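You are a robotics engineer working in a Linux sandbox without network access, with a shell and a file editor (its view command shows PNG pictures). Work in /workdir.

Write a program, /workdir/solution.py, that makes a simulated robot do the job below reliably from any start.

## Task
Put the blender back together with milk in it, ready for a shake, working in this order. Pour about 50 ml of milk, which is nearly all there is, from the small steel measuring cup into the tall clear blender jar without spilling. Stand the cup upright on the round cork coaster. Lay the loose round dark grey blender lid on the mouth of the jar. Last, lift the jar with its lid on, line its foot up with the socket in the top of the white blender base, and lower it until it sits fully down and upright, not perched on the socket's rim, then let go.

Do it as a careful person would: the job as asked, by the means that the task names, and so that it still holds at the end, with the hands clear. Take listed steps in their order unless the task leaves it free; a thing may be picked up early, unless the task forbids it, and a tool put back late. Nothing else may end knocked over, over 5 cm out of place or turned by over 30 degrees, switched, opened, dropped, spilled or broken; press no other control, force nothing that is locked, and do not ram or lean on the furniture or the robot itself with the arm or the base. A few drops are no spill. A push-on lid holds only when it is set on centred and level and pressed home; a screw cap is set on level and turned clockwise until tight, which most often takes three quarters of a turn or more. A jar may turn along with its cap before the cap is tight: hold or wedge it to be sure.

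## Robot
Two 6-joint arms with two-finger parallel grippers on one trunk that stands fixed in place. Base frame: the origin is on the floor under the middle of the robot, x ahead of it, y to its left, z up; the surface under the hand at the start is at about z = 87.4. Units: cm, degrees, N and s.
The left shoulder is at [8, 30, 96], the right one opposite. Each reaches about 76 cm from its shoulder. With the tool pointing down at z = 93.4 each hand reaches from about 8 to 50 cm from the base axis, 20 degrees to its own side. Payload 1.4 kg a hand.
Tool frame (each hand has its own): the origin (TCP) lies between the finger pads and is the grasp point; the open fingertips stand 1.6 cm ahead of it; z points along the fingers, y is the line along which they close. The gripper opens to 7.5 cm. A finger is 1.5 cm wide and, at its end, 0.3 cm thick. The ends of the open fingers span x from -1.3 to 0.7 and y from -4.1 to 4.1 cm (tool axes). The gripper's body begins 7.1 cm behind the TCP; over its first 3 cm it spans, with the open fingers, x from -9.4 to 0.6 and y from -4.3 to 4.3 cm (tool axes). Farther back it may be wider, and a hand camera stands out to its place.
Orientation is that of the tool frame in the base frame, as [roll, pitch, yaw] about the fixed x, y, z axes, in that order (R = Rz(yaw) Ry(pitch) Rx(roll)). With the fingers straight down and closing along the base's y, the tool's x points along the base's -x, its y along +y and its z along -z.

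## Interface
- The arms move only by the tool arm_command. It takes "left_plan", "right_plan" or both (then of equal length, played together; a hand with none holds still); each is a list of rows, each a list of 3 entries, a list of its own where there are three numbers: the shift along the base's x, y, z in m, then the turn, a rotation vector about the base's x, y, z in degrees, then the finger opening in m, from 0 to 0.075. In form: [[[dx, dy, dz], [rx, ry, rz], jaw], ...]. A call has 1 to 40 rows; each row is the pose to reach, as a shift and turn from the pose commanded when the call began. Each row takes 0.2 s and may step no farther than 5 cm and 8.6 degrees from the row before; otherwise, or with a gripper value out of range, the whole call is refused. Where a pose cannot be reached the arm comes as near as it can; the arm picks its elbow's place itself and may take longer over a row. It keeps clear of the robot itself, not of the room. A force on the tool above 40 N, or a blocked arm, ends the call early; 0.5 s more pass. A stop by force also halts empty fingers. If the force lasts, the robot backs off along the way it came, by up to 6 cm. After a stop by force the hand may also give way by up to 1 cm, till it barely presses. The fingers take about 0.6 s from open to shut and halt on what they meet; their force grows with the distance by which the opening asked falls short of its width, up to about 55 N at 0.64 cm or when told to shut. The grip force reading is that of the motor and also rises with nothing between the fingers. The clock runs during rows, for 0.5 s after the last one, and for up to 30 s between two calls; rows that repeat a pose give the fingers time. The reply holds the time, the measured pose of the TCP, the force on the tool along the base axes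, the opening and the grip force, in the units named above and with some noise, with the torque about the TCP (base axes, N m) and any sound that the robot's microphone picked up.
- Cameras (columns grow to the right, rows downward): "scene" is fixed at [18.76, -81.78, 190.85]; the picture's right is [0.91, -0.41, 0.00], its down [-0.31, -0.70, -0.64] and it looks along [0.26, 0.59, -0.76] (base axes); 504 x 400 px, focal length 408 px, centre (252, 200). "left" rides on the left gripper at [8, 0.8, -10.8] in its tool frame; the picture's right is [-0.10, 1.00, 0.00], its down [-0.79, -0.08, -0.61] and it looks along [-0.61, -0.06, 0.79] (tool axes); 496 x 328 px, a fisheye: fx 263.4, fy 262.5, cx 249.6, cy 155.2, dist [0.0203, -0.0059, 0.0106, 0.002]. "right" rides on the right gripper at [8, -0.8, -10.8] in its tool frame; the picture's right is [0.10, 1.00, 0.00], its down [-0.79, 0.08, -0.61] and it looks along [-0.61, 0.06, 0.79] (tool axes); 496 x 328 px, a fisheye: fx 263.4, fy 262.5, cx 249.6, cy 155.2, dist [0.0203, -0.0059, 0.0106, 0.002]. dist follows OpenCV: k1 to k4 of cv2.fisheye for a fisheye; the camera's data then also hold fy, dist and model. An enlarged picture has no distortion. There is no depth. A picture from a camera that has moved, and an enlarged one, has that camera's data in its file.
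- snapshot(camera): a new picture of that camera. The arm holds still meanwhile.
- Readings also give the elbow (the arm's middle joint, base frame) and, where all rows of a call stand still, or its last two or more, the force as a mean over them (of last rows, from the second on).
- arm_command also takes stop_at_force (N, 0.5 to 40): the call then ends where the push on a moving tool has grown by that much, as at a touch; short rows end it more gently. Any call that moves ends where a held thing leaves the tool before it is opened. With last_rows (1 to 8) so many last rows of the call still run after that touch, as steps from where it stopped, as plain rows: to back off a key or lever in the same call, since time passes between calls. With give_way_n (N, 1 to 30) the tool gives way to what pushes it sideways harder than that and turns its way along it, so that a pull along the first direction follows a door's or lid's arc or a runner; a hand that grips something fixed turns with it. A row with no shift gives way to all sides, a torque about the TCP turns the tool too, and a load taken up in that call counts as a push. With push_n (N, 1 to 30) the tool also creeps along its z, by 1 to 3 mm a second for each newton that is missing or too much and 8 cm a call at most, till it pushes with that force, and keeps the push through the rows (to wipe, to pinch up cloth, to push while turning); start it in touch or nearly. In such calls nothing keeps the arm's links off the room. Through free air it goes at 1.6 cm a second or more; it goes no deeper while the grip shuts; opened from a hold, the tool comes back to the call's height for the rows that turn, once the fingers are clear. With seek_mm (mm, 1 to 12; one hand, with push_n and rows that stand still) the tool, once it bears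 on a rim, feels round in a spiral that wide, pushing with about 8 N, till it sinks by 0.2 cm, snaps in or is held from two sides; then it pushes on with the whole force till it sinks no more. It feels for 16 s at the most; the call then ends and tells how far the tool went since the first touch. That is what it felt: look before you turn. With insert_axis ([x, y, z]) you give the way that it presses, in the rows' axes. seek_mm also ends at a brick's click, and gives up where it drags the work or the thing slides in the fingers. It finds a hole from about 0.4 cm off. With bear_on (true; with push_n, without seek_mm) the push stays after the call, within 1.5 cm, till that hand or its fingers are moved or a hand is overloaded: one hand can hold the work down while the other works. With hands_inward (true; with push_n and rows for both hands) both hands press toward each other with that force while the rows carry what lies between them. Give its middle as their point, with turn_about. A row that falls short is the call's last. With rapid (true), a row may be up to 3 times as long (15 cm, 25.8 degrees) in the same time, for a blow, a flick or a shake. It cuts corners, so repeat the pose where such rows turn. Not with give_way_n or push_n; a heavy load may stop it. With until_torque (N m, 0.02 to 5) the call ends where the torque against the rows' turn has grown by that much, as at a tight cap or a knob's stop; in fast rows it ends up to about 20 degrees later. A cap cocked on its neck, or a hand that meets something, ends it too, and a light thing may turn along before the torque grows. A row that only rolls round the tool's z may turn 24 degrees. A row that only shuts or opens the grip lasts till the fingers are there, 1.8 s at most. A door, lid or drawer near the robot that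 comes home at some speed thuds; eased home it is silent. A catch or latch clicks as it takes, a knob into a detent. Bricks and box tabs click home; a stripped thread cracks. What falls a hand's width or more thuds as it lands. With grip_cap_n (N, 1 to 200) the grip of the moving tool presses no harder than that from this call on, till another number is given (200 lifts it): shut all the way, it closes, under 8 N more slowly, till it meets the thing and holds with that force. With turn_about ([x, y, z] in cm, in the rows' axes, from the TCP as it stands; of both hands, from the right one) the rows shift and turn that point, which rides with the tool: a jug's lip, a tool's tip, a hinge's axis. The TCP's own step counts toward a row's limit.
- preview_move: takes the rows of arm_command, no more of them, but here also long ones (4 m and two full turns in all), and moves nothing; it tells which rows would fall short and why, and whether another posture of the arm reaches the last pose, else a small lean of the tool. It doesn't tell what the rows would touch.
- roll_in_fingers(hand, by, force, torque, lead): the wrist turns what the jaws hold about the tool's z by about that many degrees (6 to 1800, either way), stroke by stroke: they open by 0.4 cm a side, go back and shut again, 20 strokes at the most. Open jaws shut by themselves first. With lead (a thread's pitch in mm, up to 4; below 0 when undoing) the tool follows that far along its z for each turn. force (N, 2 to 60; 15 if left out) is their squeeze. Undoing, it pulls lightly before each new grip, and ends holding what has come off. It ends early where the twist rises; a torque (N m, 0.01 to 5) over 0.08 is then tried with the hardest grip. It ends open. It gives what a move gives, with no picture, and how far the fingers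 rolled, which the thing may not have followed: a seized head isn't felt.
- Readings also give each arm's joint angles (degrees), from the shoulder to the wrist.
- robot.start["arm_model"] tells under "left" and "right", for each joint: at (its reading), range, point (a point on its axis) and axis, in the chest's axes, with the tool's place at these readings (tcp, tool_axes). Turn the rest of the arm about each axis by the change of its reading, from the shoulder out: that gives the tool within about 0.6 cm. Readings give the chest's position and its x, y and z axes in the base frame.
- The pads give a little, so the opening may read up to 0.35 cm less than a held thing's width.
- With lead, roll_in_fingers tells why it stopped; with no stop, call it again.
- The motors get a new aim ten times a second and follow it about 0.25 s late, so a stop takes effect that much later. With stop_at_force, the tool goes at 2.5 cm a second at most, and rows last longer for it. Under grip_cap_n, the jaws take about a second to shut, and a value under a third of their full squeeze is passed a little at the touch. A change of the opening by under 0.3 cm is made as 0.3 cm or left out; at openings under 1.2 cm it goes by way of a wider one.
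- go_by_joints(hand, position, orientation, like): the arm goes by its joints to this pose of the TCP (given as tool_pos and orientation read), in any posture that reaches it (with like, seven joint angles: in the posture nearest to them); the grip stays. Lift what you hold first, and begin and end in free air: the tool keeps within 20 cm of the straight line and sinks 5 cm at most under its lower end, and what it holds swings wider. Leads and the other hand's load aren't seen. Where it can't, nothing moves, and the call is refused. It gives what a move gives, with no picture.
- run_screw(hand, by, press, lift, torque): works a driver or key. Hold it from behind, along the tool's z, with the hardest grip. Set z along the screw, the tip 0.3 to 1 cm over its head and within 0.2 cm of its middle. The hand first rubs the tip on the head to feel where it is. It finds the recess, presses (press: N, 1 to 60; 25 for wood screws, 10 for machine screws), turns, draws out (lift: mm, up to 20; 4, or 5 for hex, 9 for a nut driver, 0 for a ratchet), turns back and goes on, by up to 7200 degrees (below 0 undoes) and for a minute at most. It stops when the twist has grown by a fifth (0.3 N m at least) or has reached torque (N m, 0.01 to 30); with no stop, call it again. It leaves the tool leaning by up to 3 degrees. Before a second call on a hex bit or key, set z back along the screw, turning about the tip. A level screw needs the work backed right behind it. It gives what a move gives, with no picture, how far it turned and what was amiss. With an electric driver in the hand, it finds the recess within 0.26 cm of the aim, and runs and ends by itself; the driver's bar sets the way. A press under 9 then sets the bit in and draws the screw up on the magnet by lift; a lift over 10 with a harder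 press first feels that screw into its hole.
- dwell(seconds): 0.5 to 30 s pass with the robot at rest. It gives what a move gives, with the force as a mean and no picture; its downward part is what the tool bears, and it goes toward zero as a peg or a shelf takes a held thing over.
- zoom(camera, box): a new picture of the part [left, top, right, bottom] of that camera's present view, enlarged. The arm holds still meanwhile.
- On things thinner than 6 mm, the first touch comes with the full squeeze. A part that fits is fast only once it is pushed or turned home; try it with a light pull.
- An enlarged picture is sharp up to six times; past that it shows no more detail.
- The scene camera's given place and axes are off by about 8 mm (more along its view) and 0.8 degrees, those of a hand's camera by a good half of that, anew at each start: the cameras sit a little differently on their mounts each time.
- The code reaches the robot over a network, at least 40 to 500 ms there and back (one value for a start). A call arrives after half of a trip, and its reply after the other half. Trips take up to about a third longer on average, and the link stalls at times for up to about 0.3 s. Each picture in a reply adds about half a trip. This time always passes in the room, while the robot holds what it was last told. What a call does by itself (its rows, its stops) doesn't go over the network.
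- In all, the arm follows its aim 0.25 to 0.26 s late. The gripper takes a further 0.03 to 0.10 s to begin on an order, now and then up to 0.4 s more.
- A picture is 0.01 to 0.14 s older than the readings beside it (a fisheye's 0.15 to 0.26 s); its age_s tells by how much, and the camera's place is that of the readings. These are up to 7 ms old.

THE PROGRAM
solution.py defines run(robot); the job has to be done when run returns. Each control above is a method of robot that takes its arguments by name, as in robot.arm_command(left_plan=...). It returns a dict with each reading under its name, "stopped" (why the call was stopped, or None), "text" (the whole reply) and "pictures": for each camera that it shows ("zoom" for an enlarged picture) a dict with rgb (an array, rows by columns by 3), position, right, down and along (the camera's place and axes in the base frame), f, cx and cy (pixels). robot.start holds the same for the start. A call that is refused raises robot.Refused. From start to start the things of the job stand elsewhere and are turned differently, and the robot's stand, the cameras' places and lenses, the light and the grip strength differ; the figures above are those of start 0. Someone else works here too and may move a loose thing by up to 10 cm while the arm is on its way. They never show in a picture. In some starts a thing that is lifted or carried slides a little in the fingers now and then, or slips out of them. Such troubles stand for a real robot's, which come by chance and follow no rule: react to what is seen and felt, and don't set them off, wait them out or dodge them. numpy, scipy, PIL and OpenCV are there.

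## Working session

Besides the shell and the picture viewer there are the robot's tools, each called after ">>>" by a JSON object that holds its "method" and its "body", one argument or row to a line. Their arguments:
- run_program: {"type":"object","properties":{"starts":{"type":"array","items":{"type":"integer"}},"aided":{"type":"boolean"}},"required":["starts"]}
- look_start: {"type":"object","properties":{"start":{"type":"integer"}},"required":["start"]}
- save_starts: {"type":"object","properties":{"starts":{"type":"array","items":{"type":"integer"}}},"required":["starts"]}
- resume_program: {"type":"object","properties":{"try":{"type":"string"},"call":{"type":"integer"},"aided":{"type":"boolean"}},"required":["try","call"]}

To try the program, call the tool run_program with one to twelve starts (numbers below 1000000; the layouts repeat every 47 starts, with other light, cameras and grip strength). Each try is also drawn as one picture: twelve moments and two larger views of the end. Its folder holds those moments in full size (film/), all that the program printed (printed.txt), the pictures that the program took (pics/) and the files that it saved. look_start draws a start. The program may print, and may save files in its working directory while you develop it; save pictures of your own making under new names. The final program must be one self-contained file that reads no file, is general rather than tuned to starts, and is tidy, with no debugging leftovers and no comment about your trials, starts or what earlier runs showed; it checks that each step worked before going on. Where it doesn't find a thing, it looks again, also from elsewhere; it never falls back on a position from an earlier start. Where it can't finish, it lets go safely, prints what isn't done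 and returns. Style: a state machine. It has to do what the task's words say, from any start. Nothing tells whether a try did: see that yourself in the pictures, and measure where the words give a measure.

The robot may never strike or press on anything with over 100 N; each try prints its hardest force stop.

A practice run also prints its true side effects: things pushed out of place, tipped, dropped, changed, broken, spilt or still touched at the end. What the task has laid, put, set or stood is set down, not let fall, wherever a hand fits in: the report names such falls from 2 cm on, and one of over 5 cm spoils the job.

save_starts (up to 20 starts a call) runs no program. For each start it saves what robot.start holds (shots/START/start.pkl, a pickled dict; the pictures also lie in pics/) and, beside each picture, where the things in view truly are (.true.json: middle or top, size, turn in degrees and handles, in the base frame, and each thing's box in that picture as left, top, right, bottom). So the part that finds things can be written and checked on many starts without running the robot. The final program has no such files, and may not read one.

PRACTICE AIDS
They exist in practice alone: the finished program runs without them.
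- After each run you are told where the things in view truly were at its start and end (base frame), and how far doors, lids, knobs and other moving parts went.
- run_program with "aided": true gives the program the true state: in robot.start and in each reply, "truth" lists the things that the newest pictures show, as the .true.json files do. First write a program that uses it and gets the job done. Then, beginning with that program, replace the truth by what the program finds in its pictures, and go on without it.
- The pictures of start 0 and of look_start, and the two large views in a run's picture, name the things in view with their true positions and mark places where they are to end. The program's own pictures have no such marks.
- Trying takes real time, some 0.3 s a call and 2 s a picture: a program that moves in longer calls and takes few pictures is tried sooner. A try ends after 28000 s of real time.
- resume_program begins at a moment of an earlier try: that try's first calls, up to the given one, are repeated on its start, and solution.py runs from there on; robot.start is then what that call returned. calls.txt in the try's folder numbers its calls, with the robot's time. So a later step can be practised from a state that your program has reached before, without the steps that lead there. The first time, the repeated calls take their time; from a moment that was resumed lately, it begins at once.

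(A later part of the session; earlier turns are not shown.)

```bash
cd /workdir; cat src/p80_hands.py src/p90_job.py
```

```text
# ---------------------------------------------------------------- taking, carrying and putting down

# Weight in N and the place of its centre.
LOADS = {"cup": (1.2, [1, 0, 2]), "jar": (5.5, [0.5, 0, 9]), "closed jar": (6.4, [0.5, 0, 11]), "lid": (1.0, [0, 0, 1.3])}
SLIDE = np.array([0.25, 0.12, 0.25, 1.2, 3.0, 1.2])


class Dropped(Trouble):
    """The thing is no longer between the fingers."""


class Hands(Body):
    """Handles one thing at a time."""

    def __init__(self, robot):
        super().__init__(robot)
        self.failed_grips, self.way_out = [], None

    def plan(self, name, finish_with, finish_from=lambda poses: np.zeros(len(poses))):
        T = self.held_pose() if self.held else self.things[name]

        def usable(arm, grip):
            if self.held:
                return 0.0 if arm is self.held.arm and grip is self.held.grip else np.inf
            failures = sum(arm is a and grip is g for a, g in self.failed_grips)
            return grip_strain(arm, grip, T[None], without(self.things, name))[0] + 2.0 * failures

        move = plan_move(name, T, self.arms, self.things, finish_with, finish_from, usable)
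        if not np.isfinite(move.cost):
            raise Trouble(f"no grip on the {name} leads to its goal")
        return move

    def make(self, name, move):
        """Takes the thing if need be, and puts it down where the move says; tells whether it is now in hand."""
        if not self.held:
            self.take(name, move.arm, move.grip)
        if move.place is not None:
            self.set_down(move.place)
        return self.held is not None

    def take(self, name, arm, grip):
        self.park(self.other(arm))
        arm.set_jaw(grip.jaw)
        planned = self.things[name]
        self.go(arm, arm.joints(planned @ shifted(grip.T, grip.back)), watched=name)
        if not self.spot(name, planned, 1.2, hand=arm):
            raise Moved(name)
        T = self.things[name]
        if apart(T, planned) > 0.8 or abs(wrapped(heading_of(T) - heading_of(planned))) > 5:
            raise Moved(name)
        self.way_out = arm, T[:3, :3] @ grip.back, grip.jaw
        self.failed_grips.append((arm, grip))
        arm.settle(T @ shifted(grip.T, grip.back), 0.2)
        arm.follow([T @ shifted(grip.T, 0.25 * grip.back)], 1.5)
        arm.follow([T @ grip.T], 0.8)
        arm.settle(T @ grip.T)
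        arm.set_jaw(0)
        if not grip.widths[0] < arm.width < grip.widths[1]:
            raise Trouble(f"the fingers did not close on the {name} as they should")
        self.held = Held(name, arm, grip, inv(arm.tool()) @ T)
        weight, centre = LOADS[name]
        arm.bear(weight, placed(self.held.T, [centre])[0])
        arm.follow([shifted(T, LIFT * UP) @ inv(self.held.T)], 0.8)
        self.see_held()
        del self.things[name]
        self.failed_grips.pop()

    def feel_held(self):
        name, arm, grip, _ = self.held
        if arm.width < 0.6 * grip.widths[0]:
            raise Dropped(name)

    def see_held(self, looks=None):
        """Measures how the thing sits in the fingers, for it may have slid."""
        self.feel_held()
        name, arm, _, _ = self.held
        T, outline = self.held_pose(), whole(name)
        looks = looks or self.looks(name, T, 2.0, hand=arm)
        fits = [polish(looks, outline, T, arm.tool(), wider * SLIDE) for wider in (1, 2, 4)]
        scores = agreement(looks, outline, np.array(fits)) - [0, 0.01, 0.03]
        if scores.max() > 0.7 * LEAST[name][0]:
            self.held = self.held._replace(T=inv(arm.tool()) @ fits[scores.argmax()])

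    def bring(self, *poses, step=1.0, angle=2.5, touching=False):
        """Moves the held thing straight through some poses."""
        self.held.arm.follow([T @ inv(self.held.T) for T in poses], step, angle, touching)
        self.feel_held()

    def hold_at(self, T, within=0.15):
        self.held.arm.settle(T @ inv(self.held.T), within)

    def carry(self, goal, watched=None):
        """Takes the held thing, upright, around all obstacles to a pose."""
        name, arm, _, in_tool = self.held
        self.park(self.other(arm))
        start, others = upright(self.held_pose()), self.in_way_of(arm)
        heading = heading_of(start)

        def tools(states):
            return standing(*states.T) @ inv(in_tool)

        def gap_of(states):
            q, skin = arm.joints(tools(states)), moved_balls(standing(*states.T), SKIN[name])
            reaches, q = arm.room(q) > -3, np.nan_to_num(q)
            gaps = [arm.gap(q, arm.width, self.things, others), room_gap(skin, self.things), ball_gap(skin, others) - 2,
                    box_distance(skin[..., :3], TRUNK).min(-1), ball_gap(skin, arm.balls(q)[:, -len(UPPER_BALLS):])]
            return np.where(reaches, np.minimum.reduce(gaps), -99)

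        short = wrapped(heading_of(goal) - heading)
        for change in (short, short - 360 * np.sign(short)):
            states = find_route(np.r_[start[:3, 3], heading], np.r_[goal[:3, 3], heading + change],
                                np.array([1, 1, 1, 4.0]), np.array([9, 10, 9, 25.0]), gap_of, self.rng)
            if states is not None:
                self.travel(arm, tools(states), watched, 2.5, 5.0)
                return self.feel_held()
        raise Trouble(f"there is no free way for the {name}")

    def hover(self, T, height):
        """Holds the thing exactly over a pose, going by how it is seen to sit in the fingers."""
        self.see_held()
        self.hold_at(shifted(T, height * UP))

    def lower(self, T):
        """Lowers the thing to where it should rest and lets its support take the weight. Gives how far above T it ends."""
        self.bring(shifted(T, 0.7 * UP), step=0.8)
        self.hold_at(shifted(T, 0.7 * UP))
        self.bring(shifted(T, -0.3 * UP), step=0.3)
        self.held.arm.bear(0)
        return self.held_pose()[2, 3] - T[2, 3]

    def lift_again(self, T):
        weight, centre = LOADS[self.held.name]
        self.held.arm.bear(weight, placed(self.held.T, [centre])[0])
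        self.bring(T, step=0.6)

    def let_go(self):
        name, arm, grip, _ = self.held
        T = self.held_pose()
        self.things[name], self.held = upright(T), None
        self.way_out = arm, self.things[name][:3, :3] @ grip.back, grip.jaw
        self.withdraw()

    def withdraw(self):
        """Opens the hand that is at a thing and draws it back."""
        (arm, way, jaw), self.way_out = self.way_out, None
        arm.relax()
        arm.set_jaw(jaw)
        arm.follow([shifted(arm.tool(), way)], 1.2)

    def set_down(self, T, watched=None):
        name, arm = self.held.name, self.held.arm
        self.carry(shifted(T, LIFT * UP), watched)
        if watched:
            self.watch(watched)
        self.hover(T, LIFT)
        if self.lower(T) > 0.8:
            self.lift_again(shifted(T, LIFT * UP))
            raise Trouble(f"the {name} came to rest on something")
        self.let_go()
        self.things[name] = T if OUTLINES[name][1] is not None else pose(p=T[:3, 3])
        if not self.spot(name, self.things[name], 1.5, hand=arm):
            self.find(name)


# ---------------------------------------------------------------- the job

WANTED_MILK = 52.0
MOST_TROUBLES = 10


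class Job(Hands):
    """A state machine: each state is a method that does one step, checks it and names the next."""

    def __init__(self, robot):
        super().__init__(robot)
        self.calibrated, self.milk, self.troubles = False, None, 0
        self.done = dict.fromkeys(["pour the milk", "stand the cup on the coaster", "lay the lid on the jar",
                                   "seat the jar in the base"], False)

    def run(self):
        state = self.survey
        while state:
            try:
                state = state()
            except (Trouble, self.robot.Refused) as trouble:
                print(f"{state.__name__}: {type(trouble).__name__}: {trouble}")
                self.troubles += 1
                state = None if state == self.give_up else self.recover if self.troubles < MOST_TROUBLES else self.give_up
        left = [step for step, done in self.done.items() if not done]
        print("Not done: " + "; ".join(left) if left else "The blender is ready.")

    def next_step(self):
        states = [self.take_cup, self.stand_cup, self.place_jar, self.take_jar]
        return next((state for state, done in zip(states, self.done.values()) if not done), self.inspect)

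    def survey(self):
        for arm in self.arms:
            arm.by_joints(arm.q)
            if arm.tool()[2, 3] < COUNTER + 5:
                arm.follow([shifted(arm.tool(), [-2, 0, 14])])
        self.park()
        self.take_strips()
        self.map = CounterMap(self.strips)
        for name in ("base", "jar", "cup", "lid", "coaster"):
            self.find(name)
        self.things["kitchen"] = self.things["base"]
        self.calibrate()
        self.calibrated = True
        self.look_round()
        return self.next_step()

    def look_round(self):
        for name in without(self.things, "kitchen"):
            self.find(name)

    def measure_milk(self):
        """Millilitres in the standing cup, seen from two sides where a hand can get there."""
        cup = self.things["cup"]
        arm = self.arms[int(cup[1, 3] < 0)]
        self.park(self.other(arm))
        helper = arm if self.reach_any(arm, self.viewpoints(arm, "cup", cup, (20, 30), (42, 60))) else None
        looks = self.looks("cup", cup, helper=helper)
        T, sure = fit_standing(looks, "cup", cup, 0.8)
        if sure < 1:
            raise Moved("cup")
        self.things["cup"] = T
        return milk_seen(looks, T)

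    def take_cup(self):
        def finish_with(arm, grip):
            return pour_strain(arm, grip, self.things).min() + min(coaster_strain(arm, grip, self.things).min(), MOVE_COST + 1)

        if self.milk is None:
            self.milk = self.measure_milk()
        return self.pour if self.make("cup", self.plan("cup", finish_with)) else self.take_cup

    def pour(self):
        _, arm, grip, _ = self.held
        self.find("jar")
        jar, heading = self.things["jar"], HEADINGS[easiest(pour_strain(arm, grip, self.things))]
        self.carry(pouring(jar, grip, heading, 0), watched="jar")
        self.watch("jar")
        self.see_held()
        kept = self.milk - WANTED_MILK
        onset, last = tilt_that_leaves(self.milk + 15), tilt_that_leaves(kept) if kept > 2 else MOST_TILT
        self.bring(*pouring(jar, grip, heading, np.linspace(0, onset, 8)), angle=5.0)
        self.see_held()
        self.bring(*pouring(jar, grip, heading, np.linspace(onset, last, 12)), angle=2.0)
        self.robot.dwell(seconds=2)
        self.hold_at(pouring(jar, grip, heading, last), 0.2)
        self.robot.dwell(seconds=3)
        self.done["pour the milk"] = True
        self.bring(*pouring(jar, grip, heading, np.linspace(last, 0, 12)), angle=5.0)
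        return self.stand_cup

    def stand_cup(self):
        self.find("coaster")
        if not self.make("cup", self.plan("cup", lambda arm, grip: coaster_strain(arm, grip, self.things).min())):
            return self.stand_cup
        costs = coaster_strain(self.held.arm, self.held.grip, self.things)
        self.set_down(coaster_places(self.things)[easiest(costs)], watched="coaster")
        if apart(self.things["cup"], self.things["coaster"]) > 1.0:
            raise Trouble("the cup stands off the middle of the coaster")
        left = self.measure_milk()
        print(f"About {self.milk - left:.0f} of {self.milk:.0f} ml went into the jar.")
        self.done["stand the cup on the coaster"] = True
        return self.next_step()

    def seating_cost(self, arm, grip):
        return seat_strain(arm, grip, self.things, self.scene.eye).min()

    def place_jar(self):
        """Stands the jar where the lid can be laid on it and from where it can be lifted onto the base."""
        self.find("jar") if not self.held else None
        move = self.plan("jar", self.seating_cost, lambda jars: lid_strain_at(self.arms, self.things, jars))
        if move.place is None:
            return self.take_lid
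        self.make("jar", move)
        return self.place_jar

    def take_lid(self):
        self.find("lid")
        move = self.plan("lid", lambda arm, grip: lid_strain(arm, grip, self.things, self.things["jar"]).min())
        return self.lay_lid if self.make("lid", move) else self.take_lid

    def lay_lid(self):
        _, arm, grip, _ = self.held
        self.find("jar")
        jar = self.things["jar"]
        place = lid_places(jar)[easiest(lid_strain(arm, grip, self.things, jar))]
        self.carry(shifted(place, LIFT * UP), watched="jar")
        self.watch("jar")
        for _ in range(2):
            self.hover(place, 1.8)
        high = self.lower(place)
        print("lid high", high)
        self.let_go()
        del self.things["lid"]
        self.things["closed jar"] = self.things.pop("jar")
        self.find("closed jar")
        self.done["lay the lid on the jar"] = True
        return self.next_step()

    def take_jar(self):
        self.find("base")
        self.find("closed jar")
        return self.seat_jar if self.make("closed jar", self.plan("closed jar", self.seating_cost)) else self.take_jar

    def seat_jar(self):
        _, arm, grip, _ = self.held
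        seat = seat_places(self.things)[easiest(seat_strain(arm, grip, self.things, self.scene.eye))]
        depth = SOCKET_RIM - SOCKET_FLOOR
        self.carry(shifted(seat, (depth + LIFT) * UP), watched="base")
        helper = self.other(arm)
        if not self.reach_any(helper, self.viewpoints(helper, "base", self.things["base"], (24, 45), (8, 30))):
            helper = None
        for _ in range(4):
            self.line_up(shifted(seat, (depth + 1.0) * UP), arm, helper)
            self.bring(shifted(seat, (depth - 1.2) * UP), step=0.3)
            if self.held_pose()[2, 3] - seat[2, 3] < depth - 0.6:
                break
            self.bring(shifted(seat, (depth + 1.0) * UP), step=0.5, touching=True)
        else:
            raise Trouble("the jar's foot does not enter the socket")
        self.bring(shifted(seat, -0.3 * UP), step=0.3, touching=True)
        arm.bear(0)
        print("jar high", self.held_pose()[2, 3] - seat[2, 3])
        self.let_go()
        self.things["closed jar"] = seat
        self.done["seat the jar in the base"] = True
        return self.inspect

    def line_up(self, T, arm, helper):
        """Holds the jar at T over the socket, measuring its foot against the socket in the same pictures."""
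        base = self.things["base"]
        for _ in range(4):
            self.hold_at(T, 0.1)
            looks = self.looks("closed jar", T, hand=arm, helper=helper)
            if helper:
                seen = polish(looks[2:], whole("base"), base, base, [0.3, 0.3, 0.3, 0, 0, 0])
                print("helper off", (seen - base)[:3, 3], score(looks[2:], whole("base"), seen))
                looks[2].view.T = shifted(looks[2].view.T, (base - seen)[:3, 3])
            self.see_held(looks)
            if apart(self.held_pose(), T) < 0.12 and tilt_of(self.held_pose()) < 1.2:
                return
        self.hold_at(T, 0.1)

    def inspect(self):
        self.park()
        self.look_round()

    def recover(self):
        if self.held and self.held.arm.width < 0.6 * self.held.grip.widths[0]:
            raise SystemExit
        if self.way_out and not self.held:
            self.withdraw()
        if not self.calibrated:
            return self.survey
        self.look_round()
        return self.next_step()

    def give_up(self):
        self.park()


def easiest(costs):
    """The index of the cheapest heading, with cheap neighbours preferred."""
    if not np.isfinite(costs.min()):
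        raise Trouble("the goal is out of reach with this grip")
    return (costs + (np.roll(costs, 1).clip(0, 3) + np.roll(costs, -1).clip(0, 3)) / 4).argmin()


def run(robot):
    Job(robot).run()
```

```bash
cd /workdir; cat dev/x_log.py dev/mk.sh dev/lib.py dev/sl.py dev/h1.py dev/p1.py dev/dims.py dev/v4.py; ls; ls 030_start0 2>/dev/null | head -50
```

```text
import pickle, time, os
np.set_printoptions(precision=2, suppress=True, linewidth=170)
LOG=open('log.txt','w'); DUMP=[]; CLOCK=[0,0]
def log(*a): print('%5.0f #%d'%tuple(CLOCK),*a,file=LOG,flush=True)
_print=print
def print(*a,**k):
    _print(*a,**k)
    if 'file' not in k: log('PRINT',*a)
def fmt(T): return '(%.2f,%.2f,%.2f h%.1f t%.1f)'%(*T[:3,3],heading_of(T),tilt_of(T))
class Spy:
    def __init__(s, robot): s.r=robot; s.start=robot.start; s.Refused=robot.Refused; s.truth={x['name']:x for x in robot.start.get('truth',[])}
    def __getattr__(s, k):
        def f(**kw):
            r=getattr(s.r,k)(**kw); CLOCK[1]+=1
            if 'time_s' in r: CLOCK[0]=r['time_s']
            if r.get('stopped'): log('STOPPED',k,r['stopped'])
            for line in r.get('text','').split('\n'):
                if 'sound' in line.lower() or 'hear' in line.lower(): log('SOUND',line[:200])
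            for x in r.get('truth',[]): s.truth[x['name']]=x
            return r
        return f
NAMES={'jar':'blender jar','closed jar':'blender jar','cup':'measuring cup','lid':'blender jar lid','coaster':'cork coaster','base':'blender base jar seat'}
def tru(name):
    x=JOB.robot.truth.get(NAMES[name])
    return '' if not x else 'TRUE %s y%s t%s z%s'%(x.get('centre',x.get('top')),x.get('yaw'),x.get('tilt'),x.get('foot_top_z',[0])[0])
def dump(kind,name,looks,T):
    views=[dict({k:v for k,v in l.view.__dict__.items() if k!='grey'},free=l.free>0) for l in looks]
    pickle.dump(dict(kind=kind,name=name,views=views,T=T,truth=dict(JOB.robot.truth),tool=[a.tool() for a in JOB.arms]),open('look%03d.pkl'%len(DUMP),'wb')); DUMP.append(kind); return 'L%d'%(len(DUMP)-1)
def each(looks,o,T): return np.array([score([l],o,T) for l in looks])
def wrap(cls,name,before=None,after=None):
    f=getattr(cls,name)
    def g(self,*a,**k):
        if before: before(self,*a,**k)
        r=f(self,*a,**k)
        if after: after(self,r,*a,**k)
        return r
    g.__name__=name; setattr(cls,name,g)
_fit=fit_standing
def fit_standing(looks,name,T,reach):
    F,sure=_fit(looks,name,T,reach)
    if reach!=0.5: log('fit',name,fmt(F),'d',(F-T)[:2,3],'sure %.2f'%sure,*[each(looks,o,F) for o in OUTLINES[name] if o is not None],tru(name),dump('fit',name,looks,F))
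    return F,sure
_looks=Body.looks
def looks_(self,*a,**k):
    self.last_looks=_looks(self,*a,**k); return self.last_looks
Body.looks=looks_
def b_held(self,*a): self.before=self.held_pose()
def a_held(self,r,*a):
    T=self.held_pose(); n=self.held.name; L=self.last_looks; d=inv(self.held.arm.tool())
    log('held',n,fmt(T),'d',(T-self.before)[:3,3],turn_between(self.before,T),each(L,whole(n),T),'w',self.held.arm.width,tru(n),dump('held',n,L,T))
wrap(Hands,'see_held',b_held,a_held)
wrap(Body,'watch',None,lambda s,r,n: log('watch',n,'%.2f seen %.2f'%(score(s.last_looks,OUTLINES[n][0],s.things[n]),share_seen(s.last_looks,OUTLINES[n][0],s.things[n]))))
def gname(name,g):
    if 'jar' in name: return 'b%.0f/l%.0f/z%.0f'%(wrapped(bearing(g.T[:3,2])-180),np.degrees(np.arccos(-g.T[2,2])),g.T[2,3])
    return ('rim' if g.cost>=2 else 'hdl')+'%.0f'%np.degrees(np.arccos(-g.T[2,2]))
wrap(Hands,'plan',None,lambda s,m,n,*a: log('plan',n,'%.1f'%m.cost,m.arm.hand,gname(n,m.grip),None if m.place is None else fmt(m.place)))
wrap(Hands,'lower',None,lambda s,r,T: log('lowered %.2f'%r,(s.held_pose()-T)[:2,3]))
wrap(Body,'calibrate',None,lambda s,r: [log('cal',a.hand,a.errors) for a in s.arms])
wrap(Job,'measure_milk',None,lambda s,r: log('milk %.1f'%r,[round(milk_seen([l],s.things['cup']),1) for l in s.last_looks]))
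def save_job(self,name):
    d={k:v for k,v in self.__dict__.items() if k not in('robot','arms','map','held','way_out','failed_grips','last_looks','scene','strips')}
    d['_arms']=[{k:v for k,v in a.__dict__.items() if k!='robot'} for a in self.arms]; d['_views']=[v.__dict__ for v in [self.scene]+self.strips]
    h=self.held; d['_held']=h and (h.name,self.arms.index(h.arm),[g is h.grip for g in GRIPS[h.name]].index(True),h.T); d['_state']=name; d['_clock']=list(CLOCK)
    pickle.dump(d,open('state%d.pkl'%CLOCK[1],'wb'))
def enter(name):
    def f(self):
        log('==',name)
        if self.calibrated and name!='recover': self.arms[0].by_rows([self.arms[0].aim]); save_job(self,name); log('saved')
    return f
for n in 'survey take_cup pour stand_cup place_jar take_lid lay_lid take_jar seat_jar inspect recover give_up'.split(): wrap(Job,n,enter(n))
RESUME=None
def run(robot):
    global JOB
    spy=Spy(robot)
    if not RESUME: JOB=Job(spy); return JOB.run()
    d=pickle.load(open(RESUME,'rb')); JOB=Job.__new__(Job); JOB.robot=spy
    def made(cls,x): o=cls.__new__(cls); o.__dict__.update(x); return o
    JOB.arms=[made(Arm,dict(a,robot=spy)) for a in d.pop('_arms')]; JOB.scene,*JOB.strips=[made(View,v) for v in d.pop('_views')]
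    h=d.pop('_held'); JOB.held=h and Held(h[0],JOB.arms[h[1]],GRIPS[h[0]][h[2]],h[3]); JOB.way_out=None; JOB.failed_grips=[]; JOB.map=CounterMap(JOB.strips)
    state=d.pop('_state'); CLOCK[:]=d.pop('_clock'); JOB.__dict__.update(d); JOB.survey=getattr(JOB,state); JOB.run()
#!/bin/bash
cd /workdir; cat src/p*.py dev/x_log.py > solution.py; [ -n "$1" ] && echo "RESUME='/workdir/runs/$1'" >> solution.py; [ -n "$2" ] && cat dev/$2 >> solution.py; python -m py_compile solution.py
import glob, sys, pickle, json, os, time
exec(''.join(open(f).read() for f in sorted(glob.glob('/workdir/src/p*.py'))), globals())
np.set_printoptions(precision=2, suppress=True, linewidth=170)
def load(s): return pickle.load(open(f'/workdir/shots/{s}/start.pkl','rb'))
def truth(s): return {x['name']:x for x in json.load(open(f'/workdir/shots/{s}/pics/000_scene.true.json'))['things']}
def tile(ims,n,path='/workdir/dev/a.png'):
    ims=list(ims); h=max(i.shape[0] for i in ims); w=max(i.shape[1] for i in ims)
    ims=[np.dstack([i]*3) if i.ndim==2 else i for i in ims]
    ims=[cv2.copyMakeBorder(i,0,h-i.shape[0],0,w-i.shape[1],0) for i in ims]
    while len(ims)%n: ims.append(ims[0]*0)
    cv2.imwrite(path,np.vstack([np.hstack(ims[i:i+n]) for i in range(0,len(ims),n)])[...,::-1])
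def mkview(d):
    v=View.__new__(View); v.__dict__.update(d); return v
def data(s,run='029'):
    d=pickle.load(open(f'/workdir/runs/{run}_start{s}/data.pkl','rb')); return d['th'],[mkview(x) for x in d['strips']],{k:mkview(x) for k,x in d['views'].items()}
SS=[0,2,5,8,11,12,17,19,23,27,31,38]
def small(im,f): return cv2.resize(im,None,fx=f,fy=f,interpolation=cv2.INTER_AREA)
def draw(view,outline,T,f=2,col=(255,0,0),im=None):
    im=cv2.resize(view.rgb,None,fx=f,fy=f,interpolation=cv2.INTER_CUBIC) if im is None else im
    X=placed(T,outline[:,:3]); way=outline[:,3:6]@T[:3,:3].T; te=(view.eye-T[:3,3])@T[:3,:3]-outline[:,:3]
    sh=((te*outline[:,6:9]).sum(-1)>=0)&((te*outline[:,9:12]).sum(-1)>=0); X=X+outline[:,12:13]*unit(np.cross(way,view.eye-X))
    for u,v in (view.project(X)[sh]+0.5)*f-0.5: cv2.circle(im,(int(u*16),int(v*16)),12,col,-1,cv2.LINE_AA,4)
    return im
exec(open('/workdir/dev/x_common.py').read())
class FakeRobot:
    def __init__(s,start): s.start=start
def layout(s):
    st=load(s); arms=[Arm(FakeRobot(st),h) for h in ('right','left')]
    return true_things(json.load(open(f'/workdir/shots/{s}/pics/000_scene.true.json'))['things']),arms,np.array(st['pictures']['scene']['position'])
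def fmt(T): return '(%.0f,%.0f,%.0f)'%(T[0,3],T[1,3],heading_of(T))
def gname(name,g):
    if name=='jar': return 'b%.0f/l%.0f/z%.0f'%(wrapped(bearing(g.T[:3,2])-180),np.degrees(np.arccos(-g.T[2,2])),g.T[2,3])
    return ('rim' if g.cost>=2 else 'hdl')+'%.0f'%np.degrees(np.arccos(-g.T[2,2]))
def getlook(run,i):
    d=pickle.load(open(f'/workdir/runs/{run}/look{i:03d}.pkl','rb')); d['looks']=[]
    for x in d['views']:
        v=mkview(x); l=Look(v); l.free=x['free'].astype(np.float32); d['looks'].append(l)
    return d
def overlay(l,o,T,f=1.3,im=None,col=(255,0,0)):
    if im is None:
        im=l.view.rgb.copy(); im[l.free==0,2]=np.minimum(im[l.free==0,2].astype(int)+50,255); im=cv2.resize(im,None,fx=f,fy=f,interpolation=cv2.INTER_CUBIC)
    return draw(l.view,o,T,f,col,im)
def getjob(path):
    d=pickle.load(open('/workdir/runs/'+path,'rb')); J=Job.__new__(Job); J.robot=None
    def made(cls,x): o=cls.__new__(cls); o.__dict__.update(x); return o
    J.arms=[made(Arm,dict(a,robot=None)) for a in d.pop('_arms')]; J.scene,*J.strips=[made(View,v) for v in d.pop('_views')]
    h=d.pop('_held'); J.held=h and Held(h[0],J.arms[h[1]],GRIPS[h[0]][min(h[2],len(GRIPS[h[0]])-1)],h[3]); J.way_out=None; J.failed_grips=[]; J.__dict__.update(d); return J
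from lib import *
ims=[]
for a in sys.argv[3:]:
    i,_,k=a.partition(':'); d=getlook(sys.argv[1],int(i))
    for j,l in enumerate(d['looks']):
        if k=='' or int(k)==j: ims.append(overlay(l,whole(d['name']),d['T'])); cv2.putText(ims[-1],i,(5,20),0,.7,(0,255,0),2)
tile(ims,int(sys.argv[2]))
from lib import *
import warnings; warnings.simplefilter('ignore')
J=getjob('030_start0/state110.pkl'); arm=J.held.arm; J.travel=lambda arm,path,*a: print('route',len(path)); 
goal=shifted(coaster_places(J.things)[14],LIFT*UP)
for k in range(4): t=time.time(); J.carry(goal); print('%.1fs'%(time.time()-t))
for s in range(0,47,2):
    th,arms,eye=layout(s); J=Job(FakeRobot(load(s))); th=without(th,'jar','lid'); th['cup']=coaster_places(th)[14]; J.things=th; L,R=J.arms; L.q=PARKED; R.width=1.4; out=[]
    for side in (1,-1):
        c=[(seat_strain(R,g,th,eye),g) for g in GRIPS['jar'] if np.sign(g.T[1,2])==side]; c,g=min(c,key=lambda x:x[0].min())
        T=shifted(seat_places(th)[c.argmin()],4*UP); R.q=R.joints(T@g.T); J.held=Held('closed jar',R,g,inv(g.T))
        q=J.viewpoints(L,'base',th['base'],(22,50),(8,35)); out+=[gname('jar',g),'%.1f'%c.min(),len(q)]
        if len(q): e=L.camera(q[0])[:3,3]-T[:3,3]; out+=[e.round()]
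    print(s,th['base'][:2,3],*out)
from lib import *
import warnings; warnings.simplefilter('ignore')
def jarplan(th,arms,eye):
    th=dict(th); out=''
    seat={}
    def held(arm,g):
        if (arm,id(g)) not in seat: seat[arm,id(g)]=seat_strain(arm,g,th,eye).min()
        return seat[arm,id(g)]
    def at(poses):
        xy,i=np.unique(poses[:,:3,3].round(3),axis=0,return_inverse=True)
        return np.min([lid_strain(arms[0],g,th,pose(p=xy)).min(-1) for g in GRIPS['lid']],0)[i.ravel()]
    for k in range(5):
        m=plan_moves('jar',arms,th,held,at)
        if not np.isfinite(m.cost): return out+' NONE'
        out+=' [%.1f %s %s]'%(m.cost,m.arm.hand[0],gname('jar',m.grip))
        if m.place is None: return out
        th['jar']=m.place; out+=fmt(m.place)
    return out+' LOOP'
def cupplan(th,arms):
    th=dict(th); out=''
    def coast(arm,g): return grip_strain(arm,g,turned(shifted(th['coaster'],COASTER_TOP*UP)),without(th,'cup','coaster')).min()
    def held(arm,g): return pour_strain(arm,g,th).min()+min(coast(arm,g),MOVE_COST+1)
    for k in range(4):
        m=plan_moves('cup',arms,th,held)
        if not np.isfinite(m.cost): return out+' NONE',None
        out+=' [%.1f %s %s]'%(m.cost,m.arm.hand[0],gname('cup',m.grip))
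        if m.place is None: break
        th['cup']=m.place; out+=fmt(m.place)
    c=grip_strain(m.arm,m.grip,turned(shifted(th['coaster'],COASTER_TOP*UP)),without(th,'cup','coaster'))
    return out+' coaster %.1f'%c.min(), turned(shifted(th['coaster'],COASTER_TOP*UP))[c.argmin() if np.isfinite(c.min()) else 10]
if __name__=='__main__':
  for s in eval(sys.argv[1]):
    th,arms,eye=layout(s); t=time.time(); o,C=cupplan(th,arms); t1=time.time()
    th2=dict(th); th2['cup']=C if C is not None else turned(th['coaster'])[10]
    print(s,'cup',fmt(th['cup']),o,'| jar',fmt(th['jar']),jarplan(th2,arms,eye),'%.0f+%.0fs'%(t1-t,time.time()-t1),flush=True)
from lib import *
def raw(looks,o,poses,grain=0.02): return sum(l.match(o,poses,grain)[0] for l in looks)/np.abs(o[:,13:]).sum()
def refit(looks,o,T,spread):
    rng=np.random.default_rng(1); m=np.zeros(6); c=np.eye(6); sp=np.array(spread,float)
    f=lambda x:T@pose(turn(x[...,3:]*sp[3:]),x[...,:3]*sp[:3])
    for it in range(8):
        x=rng.multivariate_normal(m,c,200); b=x[np.argsort(-raw(looks,o,f(x),0.05 if it<3 else 0.02))[:25]]; m,c=b.mean(0),0.8*np.cov(b.T)+0.2*c
    return f(m)
def fitdims(make,p,samples,rounds=4,span=0.2):
    for r in range(rounds):
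        o=make(p)
        for s in samples: s[1]=refit(s[0],o,s[1],s[2])
        for k in p:
            v=p[k]+np.linspace(-span,span,11); sc=[sum(raw(s[0],o,s[1][None])[0] for s in samples) for x in v for o in [make({**p,k:x})]]
            sc=np.convolve(np.pad(sc,1,'edge'),[.25,.5,.25],'valid'); p[k]=round(float(v[np.argmax(sc)]),3)
        span*=0.7; print(p,np.mean([raw(s[0],make(p),s[1][None])[0] for s in samples]),flush=True)
    return p
if __name__=='__main__':
  res=pickle.load(open('v1.pkl','rb'))
  if sys.argv[1]=='cup':
    S=[[[Look(data(s)[2]['cup'])],res[s,'cup'],[.2,.2,0,0,0,2]] for s in SS]
    for i,k in ((12,1),(33,1),(13,1),(12,1),(33,1),(32,1),(9,0)):
        d=getlook('030_start0',i); T=d['T'] if i!=32 else getlook('030_start0',33)['T']; S.append([[d['looks'][k]],T,[.2,.2,0.05*k,0,0,2]])
    def make(p):
        h=np.array([[5.0,-p['w0'],p['z0']],[p['x1']-1,-p['w1'],p['z1']],[p['x1']-.3,-.7*p['w1'],p['z1']],[p['x1'],0,p['z1']]]); h=np.vstack([h,h[-2::-1]*[1,-1,1]])
        rim=ring(p['R'],p['zr'],60)
        return np.vstack([edge(rim,p['to']),edge(rim,-p['ti']),hoop(p['r0'],p['zb'],half=1,step=.3),flanks(upright_line(0.6,4.6),[p['ra'],p['rb']],.3),edge(np.stack([np.interp(np.linspace(0,6,49),[0,2.5,2.75,3,3.25,3.5,6],c) for c in h.T],-1))])
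    fitdims(make,dict(R=3.8,zr=5.1,to=.11,ti=.11,r0=3.6,zb=.15,ra=3.65,rb=3.75,w0=.72,w1=1.0,z0=5.1,z1=5.1,x1=12.45),S)
    ims=[overlay(S[i][0][0],make.last if 0 else make(P),S[i][1],1.5) for i in ()]
  if sys.argv[1]=='lid':
    S=[[[Look(data(s)[2]['lid'])],res[s,'lid'],[.2,.2,0,0,0,0]] for s in SS[::2]]
    for i in (41,44,45):
        d=getlook('030_start0',i); S+=[[d['looks'][1:],d['T'],[.2,.2,.1,.5,.5,0]] for _ in range(2)]
    def make(p): return np.vstack([hoop(p['rt'],p['zt'],above=1),hoop(p['rl'],p['zl'],half=1),hoop(p['rp'],p['zp'],half=1),hoop(p['rk'],p['zk'],step=.3),hoop(p['rk'],p['zk0'],half=1,step=.3),flanks(upright_line(2.0,4.1),p['rf'],.3)])
    fitdims(make,dict(rt=7.42,zt=1.7,rl=7.45,zl=.8,rp=6.9,zp=0,rk=2.0,zk=4.25,zk0=1.8,rf=2.0),S)
from lib import *
def job(s):
    th,strips,views=data(s); t=time.time(); wide=Look(views['wide']); L=[Look(v) for v in strips]; out=''
    for name in ('base','jar','cup','lid','coaster'):
        o=OUTLINES[name][0]; t=time.time()
        if name=='base': c=best_places([wide],o[::2],standing(0,0,COUNTER),np.arange(62,90,.35),np.arange(-48,0,.35),5)
        else: c=best_places(L,o[::2],standing(0,0,COUNTER),np.arange(32,70,.4),np.arange(-68,42,.4),5)
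        d=apart(c,th[name]); t1=time.time()
        Z=[Look(views[name])]; T,sc=fit_standing(Z,name,c[d.argmin()],1.0)
        out+=' | %s #%d %.1f %s h%.0f %.0f+%.0fs'%(name,d.argmin(),d.min(),sc,wrapped(heading_of(T)-heading_of(th[name])) if len(sc)>1 else 0,t1-t,time.time()-t1)
    print(s,out,flush=True)
for s in SS[int(sys.argv[1])::2]: job(s)
__pycache__
dev
pics
runs
shots
solution.py
src
start0
```

View /workdir/start0/pics/000_scene.png

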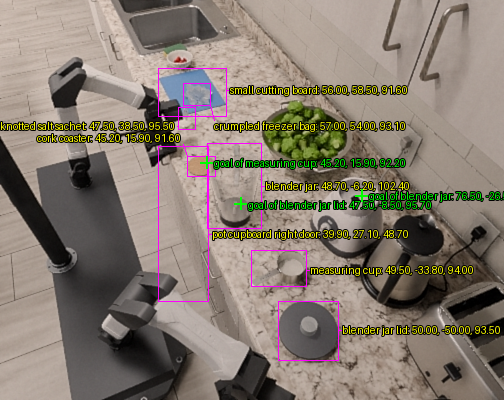

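```bash
cd /workdir; ls runs | tail -20; ls runs/030_start0 | head -80 | tr '\n' ' '; cat runs/030_start0/log.txt | cut -c1-220 | tail -50; cat dev/x_common.py
```

```text
022_start14
023_start14
024_start14
025_start14
026_start14
027_start14
028_start14
029_start0
029_start11
029_start12
029_start17
029_start19
029_start2
029_start23
029_start27
029_start31
029_start38
029_start5
029_start8
030_start0
calls.txt film film.png log.txt look000.pkl look001.pkl look002.pkl look003.pkl look004.pkl look005.pkl look006.pkl look007.pkl look008.pkl look009.pkl look010.pkl look011.pkl look012.pkl look013.pkl look014.pkl look015.pkl look016.pkl look017.pkl look018.pkl look019.pkl look020.pkl look021.pkl look022.pkl look023.pkl look024.pkl look025.pkl look026.pkl look027.pkl look028.pkl look029.pkl look030.pkl look031.pkl look032.pkl look033.pkl look034.pkl look035.pkl look036.pkl look037.pkl look038.pkl look039.pkl look040.pkl look041.pkl look042.pkl look043.pkl look044.pkl look045.pkl look046.pkl look047.pkl look048.pkl look049.pkl look050.pkl look051.pkl look052.pkl look053.pkl look054.pkl look055.pkl look056.pkl look057.pkl look058.pkl look059.pkl look060.pkl look061.pkl look062.pkl look063.pkl look064.pkl look065.pkl look066.pkl look067.pkl look068.pkl look069.pkl look070.pkl look071.pkl look072.pkl look073.pkl look074.pkl look075.pkl   559 #375 fit closed jar (64.21,-39.77,91.40 h-0.9 t0.0) d [-0.03 -0.07] sure 0.76 [0.23] [0.28] TRUE [74.8, -25.2, 120.0] y-31.0 t1 z108.8 L80
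  559 #376 fit closed jar (70.34,-24.29,91.40 h94.9 t0.0) d [-0.83  0.02] sure 0.34 [0.1] [0.26] TRUE [74.8, -25.2, 120.0] y-31.0 t1 z108.8 L81
  559 #376 PRINT take_jar: Trouble: the closed jar is not to be found
  559 #376 == recover
  559 #377 fit base (77.22,-26.00,91.40 h0.0 t0.0) d [-0.02  0.01] sure 1.19 [0.43] TRUE [76.5, -26.5, 104.9] y-80.0 tNone z0 L82
  559 #378 fit coaster (46.04,16.67,91.40 h0.0 t0.0) d [0.19 0.31] sure 1.60 [0.67] TRUE [45.6, 16.4, 91.6] y-56.0 t0 z91.4 L83
  559 #379 fit cup (46.17,16.97,91.90 h-151.3 t0.0) d [-0.02 -0.18] sure 1.86 [0.74] [0.65] TRUE [42.1, 14.7, 94.5] y-150.0 t0 z91.9 L84
  559 #379 == take_jar
  585 #380 saved
  585 #381 fit base (77.23,-26.05,91.40 h0.0 t0.0) d [ 0.01 -0.04] sure 1.23 [0.44] TRUE [76.5, -26.5, 104.9] y-80.0 tNone z0 L85
  585 #386 fit closed jar (64.22,-39.78,91.40 h-1.0 t0.0) d [-0.01 -0.02] sure 0.79 [0.24] [0.3] TRUE [74.8, -25.3, 120.0] y-31.0 t1 z108.7 L86
  585 #387 fit closed jar (70.78,-23.68,91.40 h-36.8 t0.0) d [0.03 0.02] sure 0.34 [0.1] [0.22] TRUE [74.8, -25.3, 120.0] y-31.0 t1 z108.7 L87
  585 #388 fit closed jar (70.80,-23.73,91.40 h36.2 t0.0) d [0.34 1.34] sure 0.42 [0.12] [0.21] TRUE [74.8, -25.3, 120.0] y-31.0 t1 z108.7 L88
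  585 #388 PRINT take_jar: Trouble: the closed jar is not to be found
  585 #388 == recover
  585 #389 fit base (77.24,-26.00,91.40 h0.0 t0.0) d [0.01 0.05] sure 1.19 [0.43] TRUE [76.5, -26.5, 104.9] y-80.0 tNone z0 L89
  585 #390 fit coaster (45.88,16.36,91.40 h0.0 t0.0) d [-0.16 -0.3 ] sure 1.53 [0.64] TRUE [45.6, 16.4, 91.6] y-56.0 t0 z91.4 L90
  585 #391 fit cup (46.18,17.13,91.90 h-150.4 t0.0) d [0.02 0.16] sure 1.82 [0.73] [0.69] TRUE [42.1, 14.7, 94.5] y-150.0 t0 z91.9 L91
  585 #391 == take_jar
  611 #392 saved
  611 #393 fit base (77.23,-26.05,91.40 h0.0 t0.0) d [-0.01 -0.05] sure 1.21 [0.43] TRUE [76.5, -26.5, 104.9] y-80.0 tNone z0 L92
  611 #398 fit closed jar (64.22,-39.76,91.40 h-0.9 t0.0) d [-0.02  0.01] sure 0.80 [0.24] [0.27] TRUE [74.9, -25.3, 119.9] y-32.0 t1 z108.7 L93
  611 #399 fit closed jar (71.18,-24.15,91.40 h99.1 t0.0) d [-0.03  0.12] sure 0.38 [0.11] [0.26] TRUE [74.9, -25.3, 119.9] y-32.0 t1 z108.7 L94
  611 #400 fit closed jar (45.93,16.71,91.40 h-170.9 t0.0) d [-0.02 -0.04] sure 0.58 [0.18] [0.13] TRUE [74.9, -25.3, 119.9] y-32.0 t1 z108.7 L95
  611 #400 PRINT take_jar: Trouble: the closed jar is not to be found
  611 #400 == recover
  611 #401 fit base (77.22,-25.99,91.40 h0.0 t0.0) d [-0.01  0.06] sure 1.16 [0.42] TRUE [76.5, -26.5, 104.9] y-80.0 tNone z0 L96
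  611 #402 fit coaster (45.99,16.42,91.40 h0.0 t0.0) d [0.1  0.06] sure 1.56 [0.65] TRUE [45.6, 16.4, 91.6] y-56.0 t0 z91.4 L97
  611 #403 fit cup (46.20,17.08,91.90 h-150.8 t0.0) d [ 0.02 -0.05] sure 1.90 [0.76] [0.7] TRUE [42.1, 14.7, 94.5] y-150.0 t0 z91.9 L98
  611 #403 == take_jar
  637 #404 saved
  637 #405 fit base (77.24,-26.02,91.40 h0.0 t0.0) d [ 0.02 -0.03] sure 1.22 [0.44] TRUE [76.5, -26.5, 104.9] y-80.0 tNone z0 L99
  637 #410 fit closed jar (64.20,-39.76,91.40 h-0.9 t0.0) d [-0.04 -0.06] sure 0.81 [0.24] [0.29] TRUE [74.9, -25.3, 119.8] y-32.0 t1 z108.6 L100
  637 #411 fit closed jar (71.08,-24.12,91.40 h39.6 t0.0) d [0.5  0.86] sure 0.33 [0.1] [0.22] TRUE [74.9, -25.3, 119.8] y-32.0 t1 z108.6 L101
  637 #412 fit closed jar (71.25,-29.47,91.40 h-62.4 t0.0) d [-0.    0.02] sure 0.51 [0.15] [0.3] TRUE [74.9, -25.3, 119.8] y-32.0 t1 z108.6 L102
  637 #412 PRINT take_jar: Trouble: the closed jar is not to be found
  637 #412 == recover
  637 #413 fit base (77.23,-26.03,91.40 h0.0 t0.0) d [-0.02 -0.01] sure 1.20 [0.43] TRUE [76.5, -26.5, 104.9] y-80.0 tNone z0 L103
  637 #414 fit coaster (46.04,16.67,91.40 h0.0 t0.0) d [0.05 0.25] sure 1.61 [0.68] TRUE [45.6, 16.4, 91.6] y-56.0 t0 z91.4 L104
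  637 #415 fit cup (46.19,17.15,91.90 h-150.4 t0.0) d [-0.01  0.07] sure 1.85 [0.74] [0.7] TRUE [42.1, 14.7, 94.5] y-150.0 t0 z91.9 L105
  637 #415 == take_jar
  662 #416 saved
  662 #417 fit base (77.23,-26.03,91.40 h0.0 t0.0) d [ 0.   -0.01] sure 1.22 [0.44] TRUE [76.5, -26.5, 104.9] y-80.0 tNone z0 L106
  662 #422 fit closed jar (71.93,-23.48,91.40 h39.7 t0.0) d [0.04 0.07] sure 0.43 [0.13] [0.26] TRUE [74.9, -25.3, 119.7] y-32.0 t1 z108.6 L107
  662 #423 fit closed jar (64.24,-39.76,91.40 h96.8 t0.0) d [ 0.04 -0.02] sure 0.73 [0.22] [0.26] TRUE [74.9, -25.3, 119.7] y-32.0 t1 z108.6 L108
  662 #424 fit closed jar (70.96,-24.19,91.40 h97.4 t0.0) d [0.28 0.7 ] sure 0.42 [0.13] [0.26] TRUE [74.9, -25.3, 119.7] y-32.0 t1 z108.6 L109
  662 #424 PRINT take_jar: Trouble: the closed jar is not to be found
  662 #424 == give_up
  686 #425 saved
  686 #425 PRINT Not done: seat the jar in the base

import pickle, time
np.set_printoptions(precision=2, suppress=True, linewidth=170)
def true_things(truth):
    t = {x['name']: x for x in truth}; out = {}
    def frame(x, off, handle):
        c = np.array(x['centre']); d = unit(np.array(x['handles'][0])[:2]-c[:2]) if handle else np.zeros(2)
        return standing(c[0]-off*d[0], c[1]-off*d[1], x['foot_top_z'][0], (x['yaw']+handle-360) if handle else 0)
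    if 'measuring cup' in t: out['cup'] = frame(t['measuring cup'], 4.35, 360)
    if 'blender jar' in t: out['jar'] = frame(t['blender jar'], 2.6, 180)
    if 'blender jar lid' in t: out['lid'] = frame(t['blender jar lid'], 0, 0)
    if 'cork coaster' in t: out['coaster'] = frame(t['cork coaster'], 0, 0)
    if 'blender base jar seat' in t: out['kitchen'] = out['base'] = standing(*t['blender base jar seat']['top'][:2], COUNTER)
    return out
```

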